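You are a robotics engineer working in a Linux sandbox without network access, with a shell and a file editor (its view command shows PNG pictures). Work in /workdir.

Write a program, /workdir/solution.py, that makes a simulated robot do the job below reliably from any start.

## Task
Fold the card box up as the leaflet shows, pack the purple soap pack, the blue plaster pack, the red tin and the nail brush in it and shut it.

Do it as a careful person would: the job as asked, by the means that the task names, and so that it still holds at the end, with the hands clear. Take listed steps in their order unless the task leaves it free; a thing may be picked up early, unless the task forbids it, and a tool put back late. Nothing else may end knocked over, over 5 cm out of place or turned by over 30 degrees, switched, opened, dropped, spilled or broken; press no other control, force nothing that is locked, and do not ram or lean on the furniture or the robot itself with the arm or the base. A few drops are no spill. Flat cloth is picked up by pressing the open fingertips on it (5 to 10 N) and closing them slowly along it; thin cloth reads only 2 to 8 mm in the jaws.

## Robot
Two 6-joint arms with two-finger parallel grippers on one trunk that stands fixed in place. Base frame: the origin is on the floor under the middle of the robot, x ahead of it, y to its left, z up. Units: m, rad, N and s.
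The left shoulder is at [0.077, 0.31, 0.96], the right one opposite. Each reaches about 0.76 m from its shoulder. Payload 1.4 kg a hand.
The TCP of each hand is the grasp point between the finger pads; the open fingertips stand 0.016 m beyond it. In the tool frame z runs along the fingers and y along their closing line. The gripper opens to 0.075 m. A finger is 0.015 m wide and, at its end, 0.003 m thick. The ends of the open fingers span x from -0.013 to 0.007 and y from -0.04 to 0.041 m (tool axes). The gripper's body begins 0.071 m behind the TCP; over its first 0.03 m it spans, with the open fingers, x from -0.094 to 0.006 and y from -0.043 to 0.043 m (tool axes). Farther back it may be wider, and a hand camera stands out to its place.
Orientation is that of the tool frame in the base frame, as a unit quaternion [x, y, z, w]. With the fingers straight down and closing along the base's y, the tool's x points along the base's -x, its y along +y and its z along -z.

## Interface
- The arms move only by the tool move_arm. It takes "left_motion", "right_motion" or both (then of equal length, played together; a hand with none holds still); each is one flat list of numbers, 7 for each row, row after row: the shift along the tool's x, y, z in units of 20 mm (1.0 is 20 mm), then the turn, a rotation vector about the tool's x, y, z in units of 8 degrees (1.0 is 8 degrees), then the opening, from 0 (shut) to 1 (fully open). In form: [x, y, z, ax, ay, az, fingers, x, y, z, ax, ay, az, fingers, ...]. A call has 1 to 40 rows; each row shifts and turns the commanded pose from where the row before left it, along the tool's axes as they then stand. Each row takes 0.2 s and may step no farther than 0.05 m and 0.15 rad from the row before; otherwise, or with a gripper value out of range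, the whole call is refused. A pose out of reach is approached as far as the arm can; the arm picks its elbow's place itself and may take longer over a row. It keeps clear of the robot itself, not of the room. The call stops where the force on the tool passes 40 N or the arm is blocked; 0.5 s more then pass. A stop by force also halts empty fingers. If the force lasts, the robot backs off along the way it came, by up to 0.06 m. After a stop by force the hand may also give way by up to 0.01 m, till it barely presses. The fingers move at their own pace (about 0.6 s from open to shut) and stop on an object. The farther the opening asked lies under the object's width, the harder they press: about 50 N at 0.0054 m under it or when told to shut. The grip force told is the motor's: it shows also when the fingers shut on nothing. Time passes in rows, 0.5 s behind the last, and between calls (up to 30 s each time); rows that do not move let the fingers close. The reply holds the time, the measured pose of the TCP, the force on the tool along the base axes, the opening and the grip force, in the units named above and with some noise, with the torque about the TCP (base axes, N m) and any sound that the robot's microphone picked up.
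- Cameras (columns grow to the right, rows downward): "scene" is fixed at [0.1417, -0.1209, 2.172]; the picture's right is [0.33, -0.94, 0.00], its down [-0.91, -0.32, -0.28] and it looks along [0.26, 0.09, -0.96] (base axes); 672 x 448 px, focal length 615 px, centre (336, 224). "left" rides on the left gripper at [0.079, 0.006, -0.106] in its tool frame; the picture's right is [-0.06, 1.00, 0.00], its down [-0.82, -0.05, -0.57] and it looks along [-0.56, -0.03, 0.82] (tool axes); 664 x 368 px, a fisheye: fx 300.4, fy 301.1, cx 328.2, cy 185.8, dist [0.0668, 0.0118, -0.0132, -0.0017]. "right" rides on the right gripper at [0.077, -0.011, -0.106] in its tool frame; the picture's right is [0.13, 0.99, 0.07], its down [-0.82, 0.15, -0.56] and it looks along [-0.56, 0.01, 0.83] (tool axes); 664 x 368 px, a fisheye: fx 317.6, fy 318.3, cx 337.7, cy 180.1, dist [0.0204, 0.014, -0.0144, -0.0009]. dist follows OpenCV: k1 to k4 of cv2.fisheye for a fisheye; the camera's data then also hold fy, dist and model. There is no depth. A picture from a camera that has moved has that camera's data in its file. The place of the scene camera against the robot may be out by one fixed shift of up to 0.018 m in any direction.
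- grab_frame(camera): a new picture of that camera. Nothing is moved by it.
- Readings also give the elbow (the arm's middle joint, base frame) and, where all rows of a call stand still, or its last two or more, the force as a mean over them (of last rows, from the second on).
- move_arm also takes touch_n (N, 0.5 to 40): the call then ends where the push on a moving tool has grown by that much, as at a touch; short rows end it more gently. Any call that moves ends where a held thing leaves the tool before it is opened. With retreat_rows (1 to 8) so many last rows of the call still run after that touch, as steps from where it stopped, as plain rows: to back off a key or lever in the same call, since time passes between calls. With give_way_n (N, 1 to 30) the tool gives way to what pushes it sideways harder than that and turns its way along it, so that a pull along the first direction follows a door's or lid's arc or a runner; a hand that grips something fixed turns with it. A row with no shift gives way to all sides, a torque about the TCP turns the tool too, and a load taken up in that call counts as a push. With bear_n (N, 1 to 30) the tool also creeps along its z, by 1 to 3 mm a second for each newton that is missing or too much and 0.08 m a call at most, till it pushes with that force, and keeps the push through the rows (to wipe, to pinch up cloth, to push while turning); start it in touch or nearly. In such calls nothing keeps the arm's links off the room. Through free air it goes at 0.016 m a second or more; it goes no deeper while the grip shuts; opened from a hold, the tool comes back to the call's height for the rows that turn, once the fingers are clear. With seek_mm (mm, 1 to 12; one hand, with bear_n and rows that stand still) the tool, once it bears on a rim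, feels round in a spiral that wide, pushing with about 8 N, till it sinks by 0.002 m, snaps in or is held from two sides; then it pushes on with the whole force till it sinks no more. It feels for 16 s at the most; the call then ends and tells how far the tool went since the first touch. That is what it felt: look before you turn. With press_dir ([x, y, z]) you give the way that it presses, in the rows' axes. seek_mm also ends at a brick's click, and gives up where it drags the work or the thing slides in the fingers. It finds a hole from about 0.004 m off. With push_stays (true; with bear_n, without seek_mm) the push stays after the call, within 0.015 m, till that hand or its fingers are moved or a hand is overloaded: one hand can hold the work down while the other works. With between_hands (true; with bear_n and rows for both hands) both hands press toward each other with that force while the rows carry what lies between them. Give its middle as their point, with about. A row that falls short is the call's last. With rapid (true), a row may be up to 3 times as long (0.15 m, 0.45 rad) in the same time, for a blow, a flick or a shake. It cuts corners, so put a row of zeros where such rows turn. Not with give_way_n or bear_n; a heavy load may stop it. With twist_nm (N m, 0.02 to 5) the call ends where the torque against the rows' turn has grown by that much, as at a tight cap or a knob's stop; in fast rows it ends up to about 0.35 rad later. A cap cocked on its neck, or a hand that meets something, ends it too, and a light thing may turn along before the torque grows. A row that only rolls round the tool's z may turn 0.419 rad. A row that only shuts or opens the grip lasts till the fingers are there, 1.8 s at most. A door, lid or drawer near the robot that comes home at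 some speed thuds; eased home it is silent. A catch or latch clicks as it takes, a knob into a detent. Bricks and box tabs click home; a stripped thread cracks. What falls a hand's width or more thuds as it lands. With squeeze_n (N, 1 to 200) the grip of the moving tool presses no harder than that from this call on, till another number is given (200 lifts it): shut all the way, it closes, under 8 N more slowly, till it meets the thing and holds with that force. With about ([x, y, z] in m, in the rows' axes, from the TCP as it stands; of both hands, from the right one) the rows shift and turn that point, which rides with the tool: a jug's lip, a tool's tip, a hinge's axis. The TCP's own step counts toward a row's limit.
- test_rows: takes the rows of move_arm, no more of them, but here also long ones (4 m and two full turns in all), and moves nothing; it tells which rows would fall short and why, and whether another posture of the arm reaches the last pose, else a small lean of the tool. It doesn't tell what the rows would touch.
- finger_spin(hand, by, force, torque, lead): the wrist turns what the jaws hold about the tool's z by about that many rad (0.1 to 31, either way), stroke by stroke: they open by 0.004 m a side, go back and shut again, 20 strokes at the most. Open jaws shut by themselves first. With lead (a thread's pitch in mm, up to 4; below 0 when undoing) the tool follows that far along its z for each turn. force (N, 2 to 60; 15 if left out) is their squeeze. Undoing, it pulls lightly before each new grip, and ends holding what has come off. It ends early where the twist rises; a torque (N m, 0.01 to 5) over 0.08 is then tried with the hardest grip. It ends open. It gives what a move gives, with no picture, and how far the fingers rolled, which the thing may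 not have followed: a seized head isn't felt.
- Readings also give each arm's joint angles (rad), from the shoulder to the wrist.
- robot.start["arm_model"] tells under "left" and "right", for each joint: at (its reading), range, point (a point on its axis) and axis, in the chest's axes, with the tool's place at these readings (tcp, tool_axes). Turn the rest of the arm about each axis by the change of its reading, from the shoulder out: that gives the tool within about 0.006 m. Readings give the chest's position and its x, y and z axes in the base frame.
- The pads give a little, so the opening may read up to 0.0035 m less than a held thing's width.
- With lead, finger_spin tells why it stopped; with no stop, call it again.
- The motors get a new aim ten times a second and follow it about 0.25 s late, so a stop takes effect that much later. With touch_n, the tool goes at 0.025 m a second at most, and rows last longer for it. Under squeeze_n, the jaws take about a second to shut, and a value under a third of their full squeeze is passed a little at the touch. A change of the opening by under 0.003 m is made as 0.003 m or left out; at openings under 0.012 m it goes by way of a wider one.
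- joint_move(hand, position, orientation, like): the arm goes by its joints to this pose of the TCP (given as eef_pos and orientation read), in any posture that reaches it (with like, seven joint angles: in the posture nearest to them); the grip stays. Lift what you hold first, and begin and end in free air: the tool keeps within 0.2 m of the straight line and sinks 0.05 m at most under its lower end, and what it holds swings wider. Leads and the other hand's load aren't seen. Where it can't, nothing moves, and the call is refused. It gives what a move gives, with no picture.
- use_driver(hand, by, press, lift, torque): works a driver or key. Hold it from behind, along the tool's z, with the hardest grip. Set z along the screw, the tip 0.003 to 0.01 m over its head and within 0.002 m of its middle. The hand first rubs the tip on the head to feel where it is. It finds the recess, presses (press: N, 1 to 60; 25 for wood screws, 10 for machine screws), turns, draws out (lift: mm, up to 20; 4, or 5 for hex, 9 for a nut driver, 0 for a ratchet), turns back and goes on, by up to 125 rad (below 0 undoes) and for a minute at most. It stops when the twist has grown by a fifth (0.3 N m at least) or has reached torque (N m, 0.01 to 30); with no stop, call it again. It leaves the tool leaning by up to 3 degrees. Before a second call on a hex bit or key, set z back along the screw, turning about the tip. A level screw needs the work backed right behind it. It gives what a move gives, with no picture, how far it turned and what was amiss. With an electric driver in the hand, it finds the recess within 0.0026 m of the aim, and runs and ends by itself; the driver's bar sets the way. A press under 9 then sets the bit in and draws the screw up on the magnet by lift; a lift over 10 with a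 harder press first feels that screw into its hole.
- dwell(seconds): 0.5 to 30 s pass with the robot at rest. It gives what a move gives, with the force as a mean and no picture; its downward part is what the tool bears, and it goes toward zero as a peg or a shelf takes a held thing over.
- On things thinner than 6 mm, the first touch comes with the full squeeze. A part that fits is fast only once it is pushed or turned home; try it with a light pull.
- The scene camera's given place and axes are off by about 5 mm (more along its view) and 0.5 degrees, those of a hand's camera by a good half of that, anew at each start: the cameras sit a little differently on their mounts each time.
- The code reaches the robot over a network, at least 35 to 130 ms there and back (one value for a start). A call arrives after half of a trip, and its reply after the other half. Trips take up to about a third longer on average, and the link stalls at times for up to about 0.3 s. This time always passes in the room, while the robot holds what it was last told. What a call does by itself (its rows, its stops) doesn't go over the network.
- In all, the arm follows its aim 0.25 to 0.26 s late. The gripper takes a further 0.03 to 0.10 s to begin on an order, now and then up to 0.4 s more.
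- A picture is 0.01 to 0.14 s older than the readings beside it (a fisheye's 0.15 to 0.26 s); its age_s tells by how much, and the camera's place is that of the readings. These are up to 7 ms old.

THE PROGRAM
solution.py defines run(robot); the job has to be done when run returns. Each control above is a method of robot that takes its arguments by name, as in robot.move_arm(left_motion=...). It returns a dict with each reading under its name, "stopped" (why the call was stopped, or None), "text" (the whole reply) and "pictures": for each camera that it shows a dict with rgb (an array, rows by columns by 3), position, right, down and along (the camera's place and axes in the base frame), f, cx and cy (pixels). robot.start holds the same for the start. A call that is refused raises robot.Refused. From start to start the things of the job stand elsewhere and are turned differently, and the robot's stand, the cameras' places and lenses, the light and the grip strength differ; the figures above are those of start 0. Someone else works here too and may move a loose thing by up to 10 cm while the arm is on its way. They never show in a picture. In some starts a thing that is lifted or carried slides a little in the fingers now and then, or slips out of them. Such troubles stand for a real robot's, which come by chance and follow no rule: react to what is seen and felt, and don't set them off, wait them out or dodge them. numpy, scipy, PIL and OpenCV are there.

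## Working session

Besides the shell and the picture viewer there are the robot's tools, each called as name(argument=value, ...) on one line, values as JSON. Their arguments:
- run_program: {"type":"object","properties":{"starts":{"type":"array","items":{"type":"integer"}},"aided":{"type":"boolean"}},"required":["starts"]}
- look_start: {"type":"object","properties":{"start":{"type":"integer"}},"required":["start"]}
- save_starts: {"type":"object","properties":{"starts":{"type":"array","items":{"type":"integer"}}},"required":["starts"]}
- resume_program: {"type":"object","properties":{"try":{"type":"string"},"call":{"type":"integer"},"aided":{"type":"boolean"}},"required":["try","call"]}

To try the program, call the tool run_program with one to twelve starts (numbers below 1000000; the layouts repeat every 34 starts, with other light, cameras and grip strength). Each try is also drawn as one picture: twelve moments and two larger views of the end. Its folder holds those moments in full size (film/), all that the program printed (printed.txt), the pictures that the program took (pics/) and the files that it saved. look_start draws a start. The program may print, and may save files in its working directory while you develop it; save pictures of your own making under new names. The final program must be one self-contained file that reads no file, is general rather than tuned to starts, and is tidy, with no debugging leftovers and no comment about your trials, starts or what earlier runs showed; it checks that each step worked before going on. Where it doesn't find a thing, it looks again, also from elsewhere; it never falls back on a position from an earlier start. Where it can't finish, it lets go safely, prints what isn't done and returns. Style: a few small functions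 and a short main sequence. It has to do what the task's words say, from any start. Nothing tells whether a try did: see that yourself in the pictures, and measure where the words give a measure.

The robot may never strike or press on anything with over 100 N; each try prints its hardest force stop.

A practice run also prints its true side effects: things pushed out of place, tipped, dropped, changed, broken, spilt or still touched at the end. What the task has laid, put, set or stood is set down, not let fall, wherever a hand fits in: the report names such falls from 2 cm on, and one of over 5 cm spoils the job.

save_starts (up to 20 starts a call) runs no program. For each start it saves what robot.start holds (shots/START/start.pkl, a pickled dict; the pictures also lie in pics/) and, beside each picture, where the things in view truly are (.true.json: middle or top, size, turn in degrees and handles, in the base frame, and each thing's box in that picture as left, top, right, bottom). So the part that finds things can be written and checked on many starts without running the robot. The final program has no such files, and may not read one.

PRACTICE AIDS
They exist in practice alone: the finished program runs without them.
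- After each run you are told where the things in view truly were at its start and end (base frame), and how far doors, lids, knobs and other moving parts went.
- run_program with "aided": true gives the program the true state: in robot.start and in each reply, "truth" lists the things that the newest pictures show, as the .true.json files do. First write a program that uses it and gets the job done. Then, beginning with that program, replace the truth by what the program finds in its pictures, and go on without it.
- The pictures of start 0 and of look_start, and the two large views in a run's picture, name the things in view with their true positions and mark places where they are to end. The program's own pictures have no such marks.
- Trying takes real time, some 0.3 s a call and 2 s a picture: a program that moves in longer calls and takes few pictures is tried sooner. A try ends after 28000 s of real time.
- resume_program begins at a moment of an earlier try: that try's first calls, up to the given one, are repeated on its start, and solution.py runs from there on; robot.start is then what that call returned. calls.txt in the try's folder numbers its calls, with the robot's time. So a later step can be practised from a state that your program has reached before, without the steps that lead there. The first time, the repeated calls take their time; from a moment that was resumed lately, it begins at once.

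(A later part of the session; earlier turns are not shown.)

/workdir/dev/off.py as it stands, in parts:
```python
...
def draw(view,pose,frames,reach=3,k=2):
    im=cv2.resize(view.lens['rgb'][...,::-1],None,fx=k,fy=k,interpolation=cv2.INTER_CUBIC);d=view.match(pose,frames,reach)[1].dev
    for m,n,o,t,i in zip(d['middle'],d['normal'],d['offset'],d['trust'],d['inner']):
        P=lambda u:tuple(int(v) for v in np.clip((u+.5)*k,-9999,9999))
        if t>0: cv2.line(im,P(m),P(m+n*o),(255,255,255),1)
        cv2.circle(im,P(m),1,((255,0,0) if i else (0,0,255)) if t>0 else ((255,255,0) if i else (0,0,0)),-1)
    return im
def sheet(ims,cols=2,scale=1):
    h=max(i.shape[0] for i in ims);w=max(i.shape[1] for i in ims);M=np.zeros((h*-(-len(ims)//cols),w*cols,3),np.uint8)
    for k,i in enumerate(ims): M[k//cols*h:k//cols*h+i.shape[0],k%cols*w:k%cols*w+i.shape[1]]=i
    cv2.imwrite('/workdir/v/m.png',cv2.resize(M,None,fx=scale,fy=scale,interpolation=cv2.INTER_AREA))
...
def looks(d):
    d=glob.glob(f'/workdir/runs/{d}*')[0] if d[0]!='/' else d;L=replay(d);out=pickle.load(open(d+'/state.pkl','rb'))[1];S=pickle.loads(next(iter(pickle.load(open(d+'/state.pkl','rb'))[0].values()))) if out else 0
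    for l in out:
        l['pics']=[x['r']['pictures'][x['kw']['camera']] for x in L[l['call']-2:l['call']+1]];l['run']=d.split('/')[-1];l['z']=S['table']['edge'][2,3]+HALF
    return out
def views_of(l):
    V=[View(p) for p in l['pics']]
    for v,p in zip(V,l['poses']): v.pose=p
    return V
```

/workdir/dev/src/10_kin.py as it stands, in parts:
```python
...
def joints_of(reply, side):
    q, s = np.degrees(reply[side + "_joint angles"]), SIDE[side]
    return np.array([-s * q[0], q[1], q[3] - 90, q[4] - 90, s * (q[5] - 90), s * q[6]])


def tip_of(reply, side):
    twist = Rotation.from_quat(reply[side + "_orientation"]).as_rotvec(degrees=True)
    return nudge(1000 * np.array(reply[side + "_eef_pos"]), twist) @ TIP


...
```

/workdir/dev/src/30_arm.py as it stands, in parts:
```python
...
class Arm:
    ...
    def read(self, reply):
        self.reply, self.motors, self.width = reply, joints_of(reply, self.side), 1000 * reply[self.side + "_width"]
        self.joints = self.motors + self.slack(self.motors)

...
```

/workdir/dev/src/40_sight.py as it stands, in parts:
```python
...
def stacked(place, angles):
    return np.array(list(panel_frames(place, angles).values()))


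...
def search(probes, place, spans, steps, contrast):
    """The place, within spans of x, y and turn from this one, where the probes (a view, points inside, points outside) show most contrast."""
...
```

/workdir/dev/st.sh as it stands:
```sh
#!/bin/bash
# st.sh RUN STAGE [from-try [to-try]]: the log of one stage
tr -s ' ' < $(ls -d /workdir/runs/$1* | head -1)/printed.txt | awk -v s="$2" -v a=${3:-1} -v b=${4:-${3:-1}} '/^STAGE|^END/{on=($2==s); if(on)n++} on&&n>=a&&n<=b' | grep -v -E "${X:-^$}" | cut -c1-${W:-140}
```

```bash
cd /workdir/dev; cat aid.py; cat off.py
```

```text
# ======== dev layer
import pickle,sys,base64,traceback,time
class Tap:
    def __init__(s,robot): s._r=robot;s.start=robot.start;s.Refused=robot.Refused;s.log=[dict(name='start',kw={},r=s._strip(robot.start))];s.truth={};s.age={};s._t(robot.start)
    def _strip(s,r): return {k:({c:{a:b for a,b in p.items() if a!='rgb'} for c,p in v.items()} if k=='pictures' else v) for k,v in r.items()}
    def _t(s,r):
        s.fresh=r.get('truth',[]);s.time=r.get('time_s') or s.__dict__.get('time',0)
        for t in s.fresh: n=t['name'].replace('card box ','');s.truth[n]=t;s.age[n]=len(s.log)
    def __getattr__(s,n):
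        def f(**kw):
            r=getattr(s._r,n)(**kw);s.log.append(dict(name=n,kw=kw,r=s._strip(r)));s._t(r)
            if n!='grab_frame':
              for l in r['text'].split('\n'):
                if l and not l.startswith(('left_','right_','chest','time_s','stops so far','left joints allow','right joints allow')): print(f'   >> #{NO()}',l[:160])
            return r
        return f
np.set_printoptions(suppress=True,precision=1,linewidth=220)
TN={'front':'front wall','rim':'wall top','inner':'inner wall','back':'back wall','lid':'lid','flap':'lid flap'}
for s,n in((1,'right'),(-1,'left')): TN.update({('side',s):n+' side',('wing',s):n+' lid wing',('ear',s,1):n+' back ear',('ear',s,-1):n+' front ear'})
IN={'soap pack':'purple soap pack','plaster pack':'blue plaster pack','tin':'red tin','nail brush':'nail brush'}
def SH(n): return n[:2] if isinstance(n,str) else n.name[:4] if isinstance(n,Item) else n[0][0]+''.join('+-'[v<0] for v in n[1:]) if isinstance(n,tuple) else str(n)
def NO(): return len(TAP.log)-1+CALL0
def I(v): return ','.join(str(int(round(x))) for x in v)
def YAW(p): return atan(p[1,0],p[0,0])
def PL(p): return f'{I(p[:2,3])}/{YAW(p):.0f}'
def true_angles(): return {k:TAP.truth[v]['now'] for k,v in TN.items() if v in TAP.truth}
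def box_true():
    t=TAP.truth['card box'];now={k:v for k,v in TAP.truth.items() if TAP.age[k]>=len(TAP.log)-3}
    P={'left side':(-96.6,0),'right side':(96.6,0),'front wall':(0,-81.6),'back wall':(0,81.6)}
    a=np.array([(0,0)]+[P[k] for k in P if k in now]);c=1000*np.array([t['centre']]+[now[k]['pivot'] for k in P if k in now]);w=np.r_[.01,np.ones(len(a)-1)][:,None]
    x=least_squares(lambda x:np.r_[(w*(carry(shift(x[0],x[1])@turn(Z,x[2]),np.c_[a,0*a[:,0]])-c)[:,:2]).ravel(),x[2]-t['yaw']],[*c[0,:2],t['yaw']]).x
    return shift(x[0],x[1],BENCH.place[2,3])@turn(Z,x[2])
LAST={};QUIET=('travel','lift','find_flat','<listcomp>');CALL0=0;OFFSET=None;SNAPS={};LOOKS=[];STAGE=0;RESUME=None;STOP=99;CHEAT=0
def state(full=False):
    if 'card box' not in TAP.truth: return f'#{NO()}'
    t=TAP.truth['card box'];now=dict(box=f"{I(1000*np.array(t['centre'][:2]))}/{t['yaw']:.0f}"+(f"t{t['tilt']}" if t['tilt'] else ''),**{SH(k):int(round(v)) for k,v in true_angles().items()})
    for k,v in IN.items():
        if v in TAP.truth and not full: t=TAP.truth[v];now[k[:4]]=f"{I(1000*np.array(t['centre']))}/{t['yaw']:.0f}"+(f"t{t['tilt']}" if t.get('tilt') else '')
    out=' '.join(f'{k}={v}' for k,v in now.items() if (v if full else LAST.get(k,0)!=v));LAST.update(now);return f'#{NO()} '+out
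def WRAP(owner,name):
    def deco(f):
        g=getattr(owner,name) if owner else globals()[name]
        def h(*a,**k): return f(g,*a,**k)
        h.__name__=name
        setattr(owner,name,h) if owner else globals().__setitem__(name,h)
    return deco
def WHO():
    f=sys._getframe(1)
    while f.f_code.co_name in ('move','h','_','together','send','play','WHO'): f=f.f_back
    return f.f_code.co_name
@WRAP(None,'play')
def _(g,p,**k):
    who=WHO()
    try: g(p,**k)
    finally:
        B=inverse(BENCH.place);st=state()
        if who not in QUIET or '=' in st:
            o=f"  {who} {st}"
            for a in p:
                T=B@a.pose;o+=f" |{a.side[0]} {I(T[:3,3])} e{I((T-B@a.target)[:3,3])} F{I(B[:3,:3]@a.push())} w{a.width:.1f}"
            print(o)
@WRAP(Bench,'choose')
def _(g,b,*a,**k):
    t=time.time();r=g(b,*a,**k);print(' chose',WHO(),r.arm.side[0],*map(SH,r.option),f'sc{r.score:.0f}','' if r.pin is None else 'pin '+I(r.pin[:3,3]),f'{time.time()-t:.0f}s');return r
@WRAP(None,'slide')
def _(g,b,p): print(' SLIDE',PL(b.place),'>',PL(p));g(b,p)
@WRAP(None,'set_aside')
def _(g,b,it,p): print(' ASIDE',SH(it),PL(it.place));g(b,it,p)
@WRAP(Bench,'look')
def _(g,b,arm,*ch):
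    global OFFSET
    p0,a0=b.place,dict(b.angles);t=time.process_time();g(b,arm,*ch);T=true_angles();o='';tp=None
    if 'card box' in TAP.truth:
        if OFFSET is None: OFFSET=b.place@inverse(box_true())
        tp=OFFSET@box_true();d=inverse(tp)@b.place;T['tilt']=TAP.truth['card box']['tilt'];tilt=T.pop('tilt')
        bad=[f'{SH(k)}={b.angles[k]:.0f}({v:.0f})' for k,v in T.items() if abs(b.angles[k]-v)>4.5]+['TILT']*((tilt>8)!=b.angles['tilt'])
        o=('BAD ' if length(d[:2,3])>8+.9*tilt or any(abs(b.angles[k]-v)>(18 if k in('rim','inner') else 12) for k,v in T.items()) else '')+f'err {I(d[:2,3])}/{YAW(d):.1f} '+' '.join(bad)
    print(f' look {state()} moved {PL(inverse(p0)@b.place)} z{b.place[2,3]:.1f}',*(f'{SH(k)}~{b.angles[k]:.0f}' for k in ch if b.angles[k]),o,f'{time.process_time()-t:.0f}s')
    LOOKS.append(dict(call=len(TAP.log)-1,no=NO(),poses=[v.pose for v in b.views],p0=p0,a0=a0,changed=ch,p1=b.place,a1=dict(b.angles),T=T|{'tilt':tilt} if tp is not None else T,tp=tp))
    if CHEAT: b.angles|={k:v for k,v in T.items() if abs(b.angles[k]-v)>8}
def snapshot(b):
    return dict(stage=STAGE,call=NO(),offset=OFFSET,place=b.place,angles=dict(b.angles),scene=b.scene,table=dict(vars(b.table)),truth=dict(TAP.truth),
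        extra={k:v for k,v in vars(b).items() if k not in ('robot','arms','place','angles','scene','table','items','views')},
        items=[{k:v for k,v in vars(i).items() if k!='test'} for i in b.items],arms=[{k:v for k,v in vars(a).items() if k not in('robot','other','reply')} for a in b.arms])
@WRAP(None,'survey')
def _(g,b):
    global BENCH,CALL0,OFFSET;BENCH=b
    if not RESUME: g(b);print('SURVEY',state(),PL(b.place),'edge',PL(b.table.edge),'leaflet',PL(b.table.leaflet));return
    S=RESUME;CALL0,OFFSET=S['call'],S['offset'];b.place,b.angles,b.scene=S['place'],S['angles'],S['scene'];b.table=Table.__new__(Table);vars(b.table).update(S['table']);vars(b).update(S['extra'])
    TAP.truth=S['truth']|TAP.truth;TAP.age=dict.fromkeys(S['truth'],-99)|TAP.age
    for o,d in zip(b.items+b.arms,S['items']+S['arms']): vars(o).update(d)
    for a in b.arms: a.read(TAP.start)
    v=View(TAP.grab_frame(camera='scene')['pictures']['scene'])
    if length((v.pose-b.scene)[:3,3])>45:
        F=stacked(b.place,b.angles);x=adjust([v],lambda x:([v.pose@nudge(x[:3],x[3:])],F),np.repeat((20.,2),3),(30,16,8,4,2))[0];b.scene=v.pose@nudge(x[:3],x[3:])
    print('RESUMED',state(True),agreement([b.snap(None)],b.place,b.angles))
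class Done(BaseException): pass
@WRAP(None,'until')
def _(g,b,done,task,stroke,*args):
    global STAGE;STAGE+=1
    if RESUME and STAGE<RESUME['stage']: return
    def d():
        r=done()
        if not r:
            SNAPS[NO()]=pickle.dumps(snapshot(b));print(f'STAGE {STAGE}',stroke.__name__,*map(SH,args),f't{TAP.time:.0f}',state(True))
            if STAGE>STOP: raise Done
        return r
    g(b,d,task,stroke,*args)
_run=run
def run(robot):
    global TAP
    TAP=Tap(robot)
    try: _run(TAP)
    except Done: pass
    except Exception: print('CRASH',[(f.name,f.lineno) for f in traceback.extract_tb(sys.exc_info()[2]) if f.name not in 'h_'][-5:],repr(sys.exc_info()[1])[:200])
    finally:
        print(f'END t{TAP.time:.0f}',state(True))
        pickle.dump(TAP.log,open('log.pkl','wb'));pickle.dump((SNAPS,LOOKS),open('state.pkl','wb'));print(' '*3000)
"""offline helpers: loads src + pictures"""
import glob,json,pickle,sys,time,os
for f in sorted(glob.glob('/workdir/dev/src/[1-7]*.py')): exec(compile(open(f).read(),f,'exec'))
np.set_printoptions(suppress=True,precision=1,linewidth=220)
def pic(f):
    d=json.load(open(f[:-4]+'.json'));d=d.get('camera',d) if isinstance(d.get('camera'),dict) else d
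    d={k:np.array(v) if isinstance(v,list) else v for k,v in d.items()};d['rgb']=cv2.imread(f)[...,::-1].copy();return d
def shot(n):
    s=pickle.load(open(f'/workdir/shots/{n}/start.pkl','rb'))
    return s,{t['name']:t for f in glob.glob(f'/workdir/shots/{n}/pics/*.true.json') for t in json.load(open(f))['things']}
def yaw(p): return atan(p[1,0],p[0,0])
def wrap(a): return (a+180)%360-180
def draw(view,pose,frames,reach=3,k=2):
    im=cv2.resize(view.lens['rgb'][...,::-1],None,fx=k,fy=k,interpolation=cv2.INTER_CUBIC);d=view.match(pose,frames,reach)[1].dev
    for m,n,o,t,i in zip(d['middle'],d['normal'],d['offset'],d['trust'],d['inner']):
        P=lambda u:tuple(int(v) for v in np.clip((u+.5)*k,-9999,9999))
        if t>0: cv2.line(im,P(m),P(m+n*o),(255,255,255),1)
        cv2.circle(im,P(m),1,((255,0,0) if i else (0,0,255)) if t>0 else ((255,255,0) if i else (0,0,0)),-1)
    return im
def sheet(ims,cols=2,scale=1):
    h=max(i.shape[0] for i in ims);w=max(i.shape[1] for i in ims);M=np.zeros((h*-(-len(ims)//cols),w*cols,3),np.uint8)
    for k,i in enumerate(ims): M[k//cols*h:k//cols*h+i.shape[0],k%cols*w:k%cols*w+i.shape[1]]=i
    cv2.imwrite('/workdir/v/m.png',cv2.resize(M,None,fx=scale,fy=scale,interpolation=cv2.INTER_AREA))
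def replay(d):
    """the calls of a run, with their pictures"""
    L=pickle.load(open(d+'/log.pkl','rb'));F=sorted(glob.glob(d+'/pics/*.png'),key=lambda f:int(os.path.basename(f).split('_')[0]))
    S=[f for f in F if '/000_' in f];F=[f for f in F if f not in S]
    for f in S*('scene' in L[0]['r']['pictures'] and 'left' in L[0]['r']['pictures']): L[0]['r']['pictures'][f[:-4].split('_')[-1]]['rgb']=cv2.imread(f)[...,::-1].copy()
    for l,f in zip([l for l in L if l['name']=='grab_frame'][::-1],F[::-1]): l['r']['pictures'][l['kw']['camera']]['rgb']=cv2.imread(f)[...,::-1].copy();l['file']=f
    return L
def bench_of(n):
    from types import SimpleNamespace as NS
    s,T=shot(n);b=Bench(NS(start=s));t=T['card box'];b.place=shift(*1000*np.array(t['centre']))@turn(Z,t['yaw'])
    b.table=Table.__new__(Table);b.table.leaflet,b.table.edge=pickle.load(open(f'/workdir/shots/{n}/table.pkl','rb'))
    for it,nm in zip(b.items,('purple soap pack','blue plaster pack','red tin','nail brush')):
        t=T.get(nm)
        if t: it.place,it.size=shift(*1000*np.array(t['centre'][:2]),1000*t['foot_top_z'][0])@turn(Z,t['yaw']),1000*np.array(t['size'][:2])
    if n==1: b.table.edge=shift(255,0,b.table.edge[2,3])@turn(Z,-9)
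    b.table.ends=pickle.load(open(f'/workdir/shots/{n}/ends.pkl','rb'))
    return b
class Replay:
    class Refused(Exception): pass
    def __init__(s,L,k=0): s.L,s.k,s.start=L,k,L[k]['r']
    def __getattr__(s,n):
        def f(**kw):
            s.k+=1;assert s.L[s.k]['name']==n,(s.k,n);return s.L[s.k]['r']
        return f
def restored(d,call,L=None):
    L=L or replay(d);SN=pickle.load(open(d+'/state.pkl','rb'))[0];S=pickle.loads(SN[call]);k=call-(min(SN) if 'RESUMED' in open(d+'/printed.txt').read(200) else 0)
    r=Replay(L,k);r.start=next(l['r'] for l in L[k::-1] if 'left_width' in l['r']);b=Bench(r);b.place,b.angles,b.scene=S['place'],S['angles'],S['scene'];b.table=Table.__new__(Table);vars(b.table).update(S['table']);vars(b).update(S['extra'])
    for o,x in zip(b.items+b.arms,S['items']+S['arms']): vars(o).update(x)
    return b,S
def looks(d):
    d=glob.glob(f'/workdir/runs/{d}*')[0] if d[0]!='/' else d;L=replay(d);out=pickle.load(open(d+'/state.pkl','rb'))[1];S=pickle.loads(next(iter(pickle.load(open(d+'/state.pkl','rb'))[0].values()))) if out else 0
    for l in out:
        l['pics']=[x['r']['pictures'][x['kw']['camera']] for x in L[l['call']-2:l['call']+1]];l['run']=d.split('/')[-1];l['z']=S['table']['edge'][2,3]+HALF
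    return out
def views_of(l):
    V=[View(p) for p in l['pics']]
    for v,p in zip(V,l['poses']): v.pose=p
    return V
```

```bash
cd /workdir/dev; ls /workdir/runs/090_start109*/ /workdir/runs/090_start109*/film; cat > /tmp/a.py <<'E'
exec(open('/workdir/dev/off.py').read())
import re
for d in sorted(glob.glob('/workdir/runs/08[3-9]*')+glob.glob('/workdir/runs/090*')):
    t=open(d+'/printed.txt').read()
    if 'RESUMED' in t[:300]: continue
    m=re.search(r'STAGE 3 .*?(?=STAGE|END)',t,re.S)
    if not m: continue
    s=m.group(0);p=re.findall(r'press #(\d+) (.*)',s)
    if len(p)<2: continue
    L=pickle.load(open(d+'/log.pkl','rb'));r=L[int(p[1][0])]['r'];side='left' if '|l' in p[1][1] else 'right'
    T=tip_of(r,side);j=joints_of(r,side)
    lead=[l for l in s.split('\n') if 'lead' in l and re.search(r'\dt\d\d',l)]
    print(os.path.basename(d)[:14],p[1][1][-42:],'z',T[:3,2],'x',T[:3,0],'j',j.round(),lead[0][11:70] if lead else '')
E
./py /tmp/a.py
```

```text
/workdir/runs/090_start109/:
calls.txt
film
film.png
log.pkl
pics
printed.txt
solution.py
state.pkl

/workdir/runs/090_start109/film:
00_0s.png
01_53s.png
02_90s.png
03_175s.png
04_232s.png
05_331s.png
06_408s.png
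07_541s.png
08_570s.png
09_658s.png
10_752s.png
11_847s.png
085_start107 ,63/161 |r 119,55,5 e3,0,4 F-2,-1,-14 w2.2 z [ 0.6  0.1 -0.8] x [ 0.4 -0.9  0.1] j [ 64.  45.  19. -90. -29.  59.]  box=409,93/162t83 ba=3 s+=64 w+=51 s-=60 e-+=2 |l 83,-3,21
085_start108 461,-62/2 |l -122,59,-1 e0,0,0 F0,0,0 w1.6 z [ 0.6 -0.2 -0.8] x [-0.4 -0.9 -0.1] j [ -53.   30.   48. -112.   22.  109.] 
085_start111  s+=82 |l -120,55,3 e-3,0,1 F2,-1,-14 w1.2 z [ 0.6 -0.2 -0.8] x [-0.4 -0.9 -0.1] j [ -54.   32.   48. -115.   22.  112.]  box=377,-72/0t85 ba=2 li=4 s+=56 e++=2 s-=73 w-=63 |r -87,
090_start103  |l -125,-31,4 e-6,-1,3 F3,-3,-16 w2.2 z [ 0.7 -0.4 -0.6] x [ 0.   0.9 -0.5] j [ -66.   53.    7. -107.   30.  -25.]  box=402,-102/26t87 ba=-1 s+=52 s-=87 |r -95,-17,200 e-2,3,
090_start104  |l -119,-3,7 e0,-3,6 F3,-5,-18 w1.2 z [ 0.4 -0.6 -0.7] x [ 0.2  0.8 -0.6] j [ -58.   43.   26. -118.    1.  -36.]  box=393,-112/-6t86 fr=1 ba=2 s+=54 e++=2 s-=81 e-+=-1 e--=
090_start109  |l -123,-5,7 e-5,-5,6 F3,-3,-16 w1.5 z [ 0.4 -0.7 -0.6] x [ 0.2  0.7 -0.6] j [ -61.   42.   28. -123.    4.  -34.]  box=383,-117/6t76 fr=1 s+=71 e++=0 s-=22 |r -76,-2,232 e17
090_start126 65/10 |l -121,-3,7 e-3,-3,5 F5,-6,-20 w1.5 z [ 0.5 -0.6 -0.7] x [ 0.1  0.8 -0.6] j [ -59.   40.   35. -124.    5.  -32.]  box=371,-85/8t76 s+=71 e++=1 s-=23 |r -77,-48,231 e16,-3,2
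```

View /workdir/runs/090_start109/film/09_658s.png

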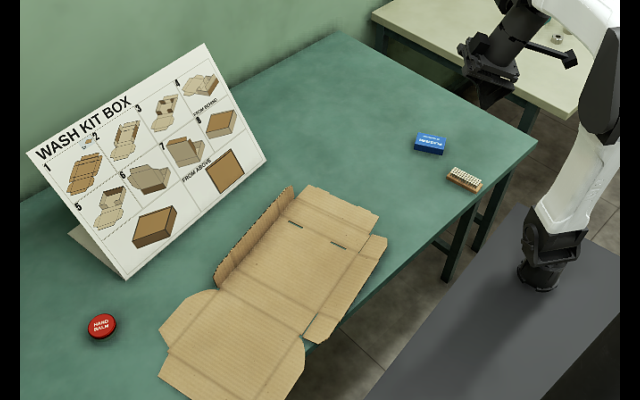

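```bash
cd /workdir/dev; sed -n 258,285p /workdir/runs/090_start109/calls.txt | cut -c1-100; sed -n '/^TIP/,/^RADIUS/p' src/10_kin.py; grep -n "BULK" -A8 src/10_kin.py | head -30
```

```text
258 570.1 s dwell
259 570.2 s grab_frame
260 570.3 s grab_frame
261 570.5 s grab_frame
262 572.8 s move_arm
263 574.8 s move_arm
264 583.5 s move_arm
265 584.6 s dwell
266 584.8 s grab_frame
267 584.9 s grab_frame
268 585.0 s grab_frame
269 587.3 s move_arm
270 589.0 s move_arm
271 597.6 s move_arm
272 599.5 s move_arm
273 620.1 s dwell
274 624.7 s move_arm
275 628.0 s move_arm
276 636.5 s move_arm
277 642.7 s move_arm
278 644.0 s move_arm
279 647.7 s move_arm
280 656.2 s move_arm
281 657.3 s dwell
282 657.4 s grab_frame
283 657.5 s grab_frame
284 657.7 s grab_frame
285 688.8 s dwell
TIP = shift(z=16)  # the fingertips' frame in the tool frame
FLANGE = shift(-44, 0, -166.3) @ DOWN @ TIP
LENS = (82, 0, -124)  # about where the hand's camera is
JAW = 75.0
BULK = np.array(  # the arm as balls (link, centre, radius); the last three are the fingers
    [(6, x, y, -100, 15) for x in (-82, -44, -6) for y in (-32, 32)]
    + [(6, -44, 0, -135, 31), (6, 45, 0, -131, 12), (6, 88, 0, -133, 24), (6, -50, 0, -65, 12)]
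    + [(4, 0, 0, -5, 34), (3, 69, 0, -76, 36), (3, 52, 0, -38, 32), (3, 5, 0, 0, 50), (2, 0, 0, 0, 46)]
    + [(2, x, 0, 60, 39) for x in (200, 150, 100, 50)]
    + [(6, -18, 0, -65, 26), (6, -15, 0, -38, 18), (6, -6, 0, -18, 12)],
    float,
)
RADIUS = BULK[:, 4]
95:BULK = np.array(  # the arm as balls (link, centre, radius); the last three are the fingers
96-    [(6, x, y, -100, 15) for x in (-82, -44, -6) for y in (-32, 32)]
97-    + [(6, -44, 0, -135, 31), (6, 45, 0, -131, 12), (6, 88, 0, -133, 24), (6, -50, 0, -65, 12)]
98-    + [(4, 0, 0, -5, 34), (3, 69, 0, -76, 36), (3, 52, 0, -38, 32), (3, 5, 0, 0, 50), (2, 0, 0, 0, 46)]
99-    + [(2, x, 0, 60, 39) for x in (200, 150, 100, 50)]
100-    + [(6, -18, 0, -65, 26), (6, -15, 0, -38, 18), (6, -6, 0, -18, 12)],
101-    float,
102-)
103:RADIUS = BULK[:, 4]
104-
105-
106-def joints_of(reply, side):
107-    q, s = np.degrees(reply[side + "_joint angles"]), SIDE[side]
108-    return np.array([-s * q[0], q[1], q[3] - 90, q[4] - 90, s * (q[5] - 90), s * q[6]])
109-
110-
111-def tip_of(reply, side):
```

```bash
cd /workdir/dev; for s in 109 110 102 103 104 126; do echo == $s; W=130 ./st.sh 090_start$s 1 | sed -n '/chose crack/,$p' | grep -v -E "withdraw|travel" | sed 's/meet_edge/m/;s/crack #[0-9]*//' | head -21; done
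```

```text
== 109
 chose crack r -40 1 62 sc14 78s
 look #172 moved 0,0/0 z749.7 err 1,1/0.0 0s
 m #173 |r 137,-41,14 e1,-1,-2 F-1,0,2 w49.5
 m #174 |r 134,-42,2 e-3,-2,0 F0,0,-2 w49.5
 m #175 box=386,-98/0 |r 118,-43,1 e2,-3,-1 F-2,1,-2 w49.5
  |r 124,-43,1 e0,-3,0 F0,0,-24 w49.5
 grip #177 |r 125,-43,1 e1,-3,1 F0,0,-24 w48.5
  s+=5 |r 125,-42,4 e1,-2,1 F2,1,-25 w48.5
  s+=14 |r 121,-44,6 e-1,-4,-1 F2,1,-25 w48.3
  s+=24 |r 120,-44,10 e-1,-4,-1 F2,1,-24 w48.0
  s+=35 |r 118,-43,15 e0,-3,-1 F3,1,-23 w46.7
  s+=44 |r 115,-43,19 e0,-3,0 F3,1,-20 w46.5
  s+=54 |r 111,-44,23 e0,-4,0 F2,1,-18 w46.5
 >> #184 stopped in row 5 (right hand): the held thing left the tool; the commanded pose is now the measured one
  box=385,-98/0 s+=24 |r 88,-50,3 e-20,-10,-21 F9,3,-20 w0.0
  |r 88,-50,3 e-20,-10,-21 F9,3,-20 w0.0
fold ('side', 1): the fingers lost the card's edge
 look #195 moved -14,2/-3 z749.6 s+~24 err 0,1/0.3 1s
== 110
 chose crack r -40 -1 62 sc14 56s
 look #151 moved -1,-8/0 z760.8 err 0,-8/0.3 0s
 m #152 |r -137,43,14 e0,3,-2 F0,0,10 w50.0
 m #153 |r -136,41,6 e1,1,4 F0,0,-1 w50.0
 m #154 box=422,-24/145 |r -114,44,0 e3,4,-2 F0,0,3 w50.0
  |r -123,47,-5 e0,7,-5 F-1,0,-26 w49.7
 grip #156 box=423,-24/145 |r -123,48,-5 e0,8,-5 F-1,0,-25 w48.6
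  s-=3 |r -121,51,-4 e2,11,-6 F-1,-1,-16 w48.6
  box=422,-24/145 s-=12 |r -119,54,0 e3,14,-7 F1,-1,-10 w48.3
  s-=22 |r -118,54,3 e3,14,-8 F2,-1,-10 w46.7
  s-=32 |r -116,53,9 e3,13,-7 F2,-1,-11 w46.7
  s-=41 |r -113,54,11 e3,14,-8 F2,-1,-10 w46.4
  s-=52 |r -108,52,15 e3,12,-7 F0,-1,-13 w46.2
  box=426,-25/146 s-=22 |r -99,52,-3 e8,12,-27 F-1,0,-11 w0.0
fold ('side', -1): the fingers lost the card's edge
 look #170 moved 18,5/0 z761.1 s-~20 err 2,0/0.4 1s
== 102
 chose crack l 40 -1 62 sc12 60s
 look #143 moved -7,-1/-0 z747.1 err -5,1/-0.1 0s
 m #144 |l -136,-37,11 e1,3,-5 F0,-1,2 w49.9
 m #145 |l -135,-37,7 e1,3,5 F0,0,-7 w49.8
 m #146 box=418,61/-175 |l -115,-40,1 e2,0,-1 F1,1,-4 w49.9
  |l -117,-42,-5 e7,-2,-5 F-1,0,-25 w49.8
 grip #148 box=417,61/-175 |l -135,-42,-6 e-11,-2,-6 F1,0,-20 w0.0
  |l -128,-41,-7 e-5,-1,-10 F-1,0,-23 w0.0
fold ('side', -1): the fingers lost the card's edge
 look #157 moved 12,2/2 z746.7 err 1,0/-0.4 1s
== 103
 chose crack r -40 1 62 sc11 54s
 look #145 moved 1,0/-0 z743.4 err 1,1/-0.1 0s
 m #146 |r 142,-38,18 e5,2,2 F0,0,-2 w49.9
 m #147 |r 135,-38,2 e-2,2,0 F0,-1,-2 w49.9
 m #148 box=399,-85/-6 |r 116,-40,1 e-1,0,-1 F-1,0,0 w49.9
  |r 123,-40,0 e0,0,0 F1,0,-23 w49.9
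 grip #150 |r 123,-40,0 e0,0,-1 F1,0,-23 w49.0
  s+=5 |r 123,-40,2 e0,0,0 F2,1,-27 w49.0
  s+=15 |r 121,-41,6 e-1,-1,-1 F2,1,-25 w48.6
  s+=25 |r 120,-41,10 e0,-1,-2 F2,1,-22 w47.7
  s+=35 |r 119,-41,15 e0,-1,-1 F0,0,-18 w47.4
  s+=44 |r 116,-41,19 e0,-1,0 F-1,-1,-15 w46.7
  s+=54 |r 111,-41,22 e0,-1,0 F-2,-1,-14 w46.7
  s+=64 |r 107,-40,24 e0,0,0 F0,0,-15 w46.7
  s+=34 |r 117,-40,12 e-2,0,-4 F1,0,-20 w46.4
 release #160 s+=33 |r 116,-40,11 e-2,0,-5 F1,0,-20 w46.4
 release #161 s+=32 |r 91,-39,56 e0,1,-2 F-1,-1,1 w59.5
 look #167 moved 1,-1/-1 z743.5 s+~32 err 0,-1/-0.3 1s
== 104
 chose crack r -40 1 54 sc14 0s
 look #114 moved 2,0/0 z755.9 err 0,0/0.0 1s
 m #115 |r 136,-38,14 e-1,2,-2 F0,-1,3 w49.9
 m #116 |r 135,-38,2 e-1,2,0 F0,-1,-2 w49.9
 m #117 box=348,-50/-3 |r 116,-42,2 e0,-2,0 F-1,0,-2 w50.2
  |r 125,-42,0 e2,-2,0 F1,0,-24 w50.2
 grip #119 |r 125,-42,0 e1,-2,0 F1,0,-24 w49.2
  s+=5 |r 124,-41,3 e1,-1,0 F2,0,-25 w49.0
  s+=13 |r 122,-43,5 e-1,-3,-2 F2,1,-25 w48.7
  s+=22 |r 121,-43,9 e0,-3,-1 F2,1,-23 w48.5
  s+=31 |r 119,-42,13 e0,-2,-1 F2,1,-20 w47.5
  s+=39 |r 117,-42,16 e0,-2,-1 F1,1,-19 w47.3
  s+=48 |r 114,-42,20 e0,-2,0 F3,1,-19 w47.0
  s+=56 |r 111,-42,23 e0,-2,0 F3,1,-18 w47.0
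  box=349,-50/-3 s+=30 |r 120,-43,12 e0,-3,-2 F2,0,-21 w46.8
 release #129 |r 120,-42,12 e0,-2,-2 F2,0,-21 w46.8
 release #130 box=348,-50/-3 s+=29 |r 98,-41,58 e1,-1,0 F0,0,0 w60.0
 look #136 moved 1,-1/-1 z755.5 s+~28 err -1,-2/-0.1 1s
== 126
 chose crack r -40 1 62 sc14 103s
 look #183 moved 0,-1/-0 z742.1 err 1,0/0.1 0s
 m #184 |r 136,-38,10 e0,2,-6 F0,0,1 w50.2
 m #185 |r 136,-38,3 e0,2,1 F0,0,-4 w50.2
 m #186 |r 123,-39,2 e6,1,0 F-1,0,-2 w50.5
 insist #187 |r 122,-38,3 e6,2,1 F-3,0,-1 w50.5
 insist #188 box=379,-61/2 |r 116,-39,3 e-1,1,1 F-3,0,-2 w50.5
  box=378,-61/2 |r 121,-39,0 e-2,1,-1 F1,0,-25 w49.8
 grip #190 |r 123,-38,0 e0,2,0 F1,0,-24 w47.5
  s+=5 |r 120,-39,1 e-3,1,-2 F2,1,-27 w47.1
  s+=15 |r 119,-38,6 e-3,2,-1 F3,1,-25 w47.1
  s+=24 |r 118,-39,10 e-3,1,-2 F4,1,-25 w47.1
  s+=34 |r 115,-38,14 e-4,2,-2 F3,1,-21 w47.1
  box=377,-62/1 s+=44 |r 111,-38,16 e-4,2,-3 F2,0,-17 w46.7
  s+=54 |r 107,-37,20 e-4,3,-2 F3,0,-17 w46.7
  box=377,-61/1 s+=64 |r 104,-39,23 e-4,1,-2 F1,0,-15 w46.7
  box=378,-61/1 s+=34 |r 113,-39,10 e-5,1,-6 F2,0,-21 w46.7
 release #200 |r 114,-39,10 e-5,1,-6 F2,0,-21 w46.7
 release #201 box=379,-61/1 s+=33 |r 93,-42,56 e1,-2,-2 F-2,0,2 w59.7
 look #207 moved 0,1/-1 z743.8 s+~32 err 0,0/0.7 1s
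```

```bash
cd /workdir/dev; W=130 ./st.sh 090_start102 1 2 3 | grep -E "STAGE|SLIDE|chose|look"; W=130 ./st.sh 090_start102 2 1 3; W=150 ./st.sh 090_start110 3 1 2 | grep -v -E "release|grip"; cat src/47_table.py | sed -n '/def margin/,$p'
```

```text
STAGE 1 crack s- t299 #157 box=409,57/-173
 SLIDE 410,58/-172 > 420,90/-174
 chose shove r 0 0 -1 -8 sc14 0s
 chose shove l 0 0 1 -8 sc14 0s
 look #162 moved 0,1/-0 z746.4 err 0,1/-0.2 0s
 look #167 moved 0,0/0 z745.9 err 1,1/0.2 1s
 look #190 moved -2,2/0 z747.1 err 1,3/0.1 0s
 chose crack l 40 -1 62 sc14 51s
 look #196 moved -6,-1/-0 z747.5 err -4,2/-0.2 1s
 look #216 moved 19,-3/3 z747.8 s-~26 err -1,-1/0.2 1s
STAGE 1 crack s- t405 #216 box=401,89/-172 s-=25
 chose crack l 40 1 62 sc8 0s
 look #221 moved -6,1/-0 z746.6 err -5,1/-0.1 0s
 look #242 moved 8,-3/-1 z746.8 s-~52 err 0,0/0.1 1s
STAGE 2 bend s- t466 #242 box=394,90/-173 s-=52
 chose __init__ l s- 0 0 1 sc14 0s
 look #247 moved 1,2/0 z746.6 err 1,2/-0.0 1s
 take #248 box=380,84/-170t3 ba=1 s-=14 |l -121,-2,15 e-1,-2,-5 F0,0,-4 w49.9
 grip #249 box=357,72/-167t1 ba=0 |l -121,-1,15 e-2,-1,-6 F0,0,-5 w0.0
fold ('side', -1): the jaws missed the card
 withdraw #250 box=357,72/-167 s-=23 |l -121,-1,18 e0,0,3 F-1,0,-5 w20.2
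 travel #251 box=358,76/-165 |l 37,-366,261 e0,2,2 F0,-1,0 w20.2
 look #255 moved 34,7/8 z746.7 s-~30 err -1,0/-0.1 s-=30(23) 1s
STAGE 2 bend s- t483 #255 box=358,76/-165 s-=23
 SLIDE 360,76/-164 > 420,60/170
fold ('side', -1): no hand gets there
 look #259 moved 1,0/0 z746.6 s-~29 err -1,0/-0.1 s-=29(23) 1s
STAGE 2 bend s- t485 #259 box=358,76/-165 s-=23
 SLIDE 359,76/-164 > 420,60/170
fold ('side', -1): no hand gets there
 look #263 moved 0,0/0 z746.7 s-~29 err -1,0/-0.1 s-=29(23) 1s
STAGE 3 tip_over s+ t422 #214 box=395,1/148 s-=82 e-+=-1 e--=-1
 ASIDE plas 640,184/23
 look #219 moved 0,0/-0 z761.1 err -1,1/0.1 1s
 set_down #221 |l -101,-279,30 e2,4,-3 F0,0,0 w75.1
 set_down #222 |l -101,-280,3 e2,3,-3 F0,0,1 w75.1
 set_down #224 plas=519,419,777/1 |l 119,-420,21 e3,3,-3 F0,0,1 w48.9
 set_down #225 plas=516,417,758/0t1 |l 120,-416,2 e5,7,-4 F0,0,0 w48.9
 set_down #227 |l 117,-420,68 e1,2,-2 F1,0,1 w57.8
 SLIDE 404,3/148 > 500,30/146
 chose __init__ r s- 0 20 -1 sc13 0s
 look #233 moved 1,-1/-0 z759.7 err 0,0/-0.1 0s
 take #234 |r -103,5,25 e-1,5,-1 F0,-1,-1 w39.2
 lead #236 box=482,24/146 |r -160,-72,28 e3,-1,2 F0,1,1 w2.2
 look #242 moved 5,12/-1 z761.2 err -1,3/-0.5 1s
 SLIDE 489,23/145 > 500,30/146
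 chose __init__ r s- 0 20 -1 sc13 0s
 look #247 moved 1,-10/0 z760.4 err 0,-7/0.0 1s
 take #248 |r -104,3,24 e-2,3,-2 F0,-1,-1 w40.0
fold ('side', 1): out of the right hand's reach
 withdraw #250 s-=82 |r -103,3,21 e1,2,-5 F-1,-2,-4 w22.1
 withdraw #251 |r -103,21,111 e0,-2,4 F0,0,-1 w75.1
 look #256 moved -5,4/-2 z761.3 s-~82 err 2,0/0.4 1s
STAGE 3 tip_over s+ t501 #256 box=488,23/144 s-=82 e-+=-1 e--=-1
 chose __init__ l s- 45 -20 1 sc3 pin 119,30,2 0s
 look #261 moved -1,0/-0 z759.8 err 0,0/-0.2 1s
 press #262 |r 118,32,12 e-1,2,-2 F0,0,1 w1.9
 >> #263 right hand out of reach, approached as far as the arm can: row 4 (row 4: the arm would meet the robot's body; short by 0.029 m and 0.087 rad)
 press #263 |r 118,27,6 e0,-3,5 F0,0,-13 w1.4
 travel #264 box=489,23/144 |l -86,-63,63 e1,2,-3 F0,0,1 w54.8
 look #268 moved 0,-4/-0 z760.6 err 1,-4/-0.1 1s
 take #269 |l -104,-45,13 e3,0,-1 F1,0,3 w54.8
 lead #272 box=388,95/-33t108 ba=-1 s+=106 s-=52 |l 164,-43,189 e2,2,-3 F10,-1,4 w2.2
 lead #274 box=445,55/144t65 s+=65 s-=76 |l 22,-46,182 e0,-1,0 F1,0,0 w2.2
 lift #275 box=445,55/145t65 |r 119,26,100 e1,-5,24 F-2,-2,-6 w1.9
 travel #277 box=445,56/145t64 s+=64 |r -129,499,265 e1,4,14 F-3,-3,-16 w1.9
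 lead #279 box=484,26/145 ba=0 s+=62 s-=111 |l -87,-45,11 e4,0,-4 F1,0,1 w2.2
 look #286 moved 17,4/2 z760.7 s+~61 s-~82 err 1,-1/-0.1 1s
    def margin(self, points):
        """How far these points are within the table's rim."""
        x, y, _ = np.moveaxis(carry(inverse(self.edge), points), -1, 0)
        return np.min([x, self.ends[0] - y, self.ends[1] + y], axis=0)

    def takes(self, card, places):
        """Whether the blank, with these points, can be slid through these places: well on the table, clear of leaflet and robot."""
        gaps = self.distance(carry(places, card)).min(-1)
        clear = gaps[-1] > 25 and gaps.min() > min(gaps[0] - 2, 15) and carry(places[-1], card)[:, 0].min() > PLATE[0] - 10
        return clear and self.margin(carry(places[-1], [0 * Y, 80 * Y])).min() > 45

    def distance(self, points):
        """How far these points are from the leaflet."""
        local = carry(inverse(self.leaflet @ SHEET), points)
        return length(local - np.clip(local, *PAGE))
```

```bash
cd /workdir/dev; W=130 ./st.sh 090_start102 1 3 | tail -17; cat > /tmp/a.py <<'E'
exec(open('/workdir/dev/off.py').read())
Ls=looks('090_start102');ims=[]
for l in Ls:
    if l['no'] in (247,221):
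        V=views_of(l);ims.append(draw(V[0],V[0].pose,stacked(l['p1'],l['a1']),k=1))
sheet(ims)
E
./py /tmp/a.py
```

```text
 look #221 moved -6,1/-0 z746.6 err -5,1/-0.1 0s
 meet_edge #222 |l -123,-38,16 e2,2,-1 F0,0,-2 w58.1
 meet_edge #223 |l -122,-38,4 e3,2,2 F0,-1,-5 w57.9
 meet_edge #224 box=393,87/-170 |l -105,-40,2 e0,0,0 F1,0,0 w58.1
 crack #225 box=388,85/-170 |l -111,-41,-2 e9,-1,-3 F-1,0,-12 w46.2
 grip #226 |l -113,-41,-2 e7,-1,-3 F-1,0,-12 w42.9
 crack #227 s-=29 |l -108,-39,-2 e12,1,-6 F-2,0,-19 w42.6
 crack #228 s-=39 |l -106,-39,1 e13,1,-6 F-1,0,-16 w42.6
 crack #229 s-=49 |l -103,-39,5 e14,1,-6 F-1,0,-16 w42.2
 crack #230 s-=59 |l -100,-39,8 e15,1,-7 F-1,0,-14 w42.2
 crack #231 s-=69 |l -99,-40,11 e13,0,-6 F-2,0,-14 w41.8
 crack #232 box=388,86/-170 s-=81 |l -95,-39,13 e14,1,-7 F-6,-1,-17 w41.4
 crack #233 box=390,88/-172 s-=92 |l -95,-39,16 e11,1,-6 F-6,-1,-15 w41.1
 crack #235 box=394,90/-173 s-=52 |l -110,-38,6 e7,2,-6 F-2,0,-21 w41.0
 release #236 |l -110,-38,6 e7,2,-6 F-2,0,-21 w41.0
 release #237 |l -98,-40,58 e-1,0,0 F0,0,0 w54.9
 look #242 moved 8,-3/-1 z746.8 s-~52 err 0,0/0.1 1s
```

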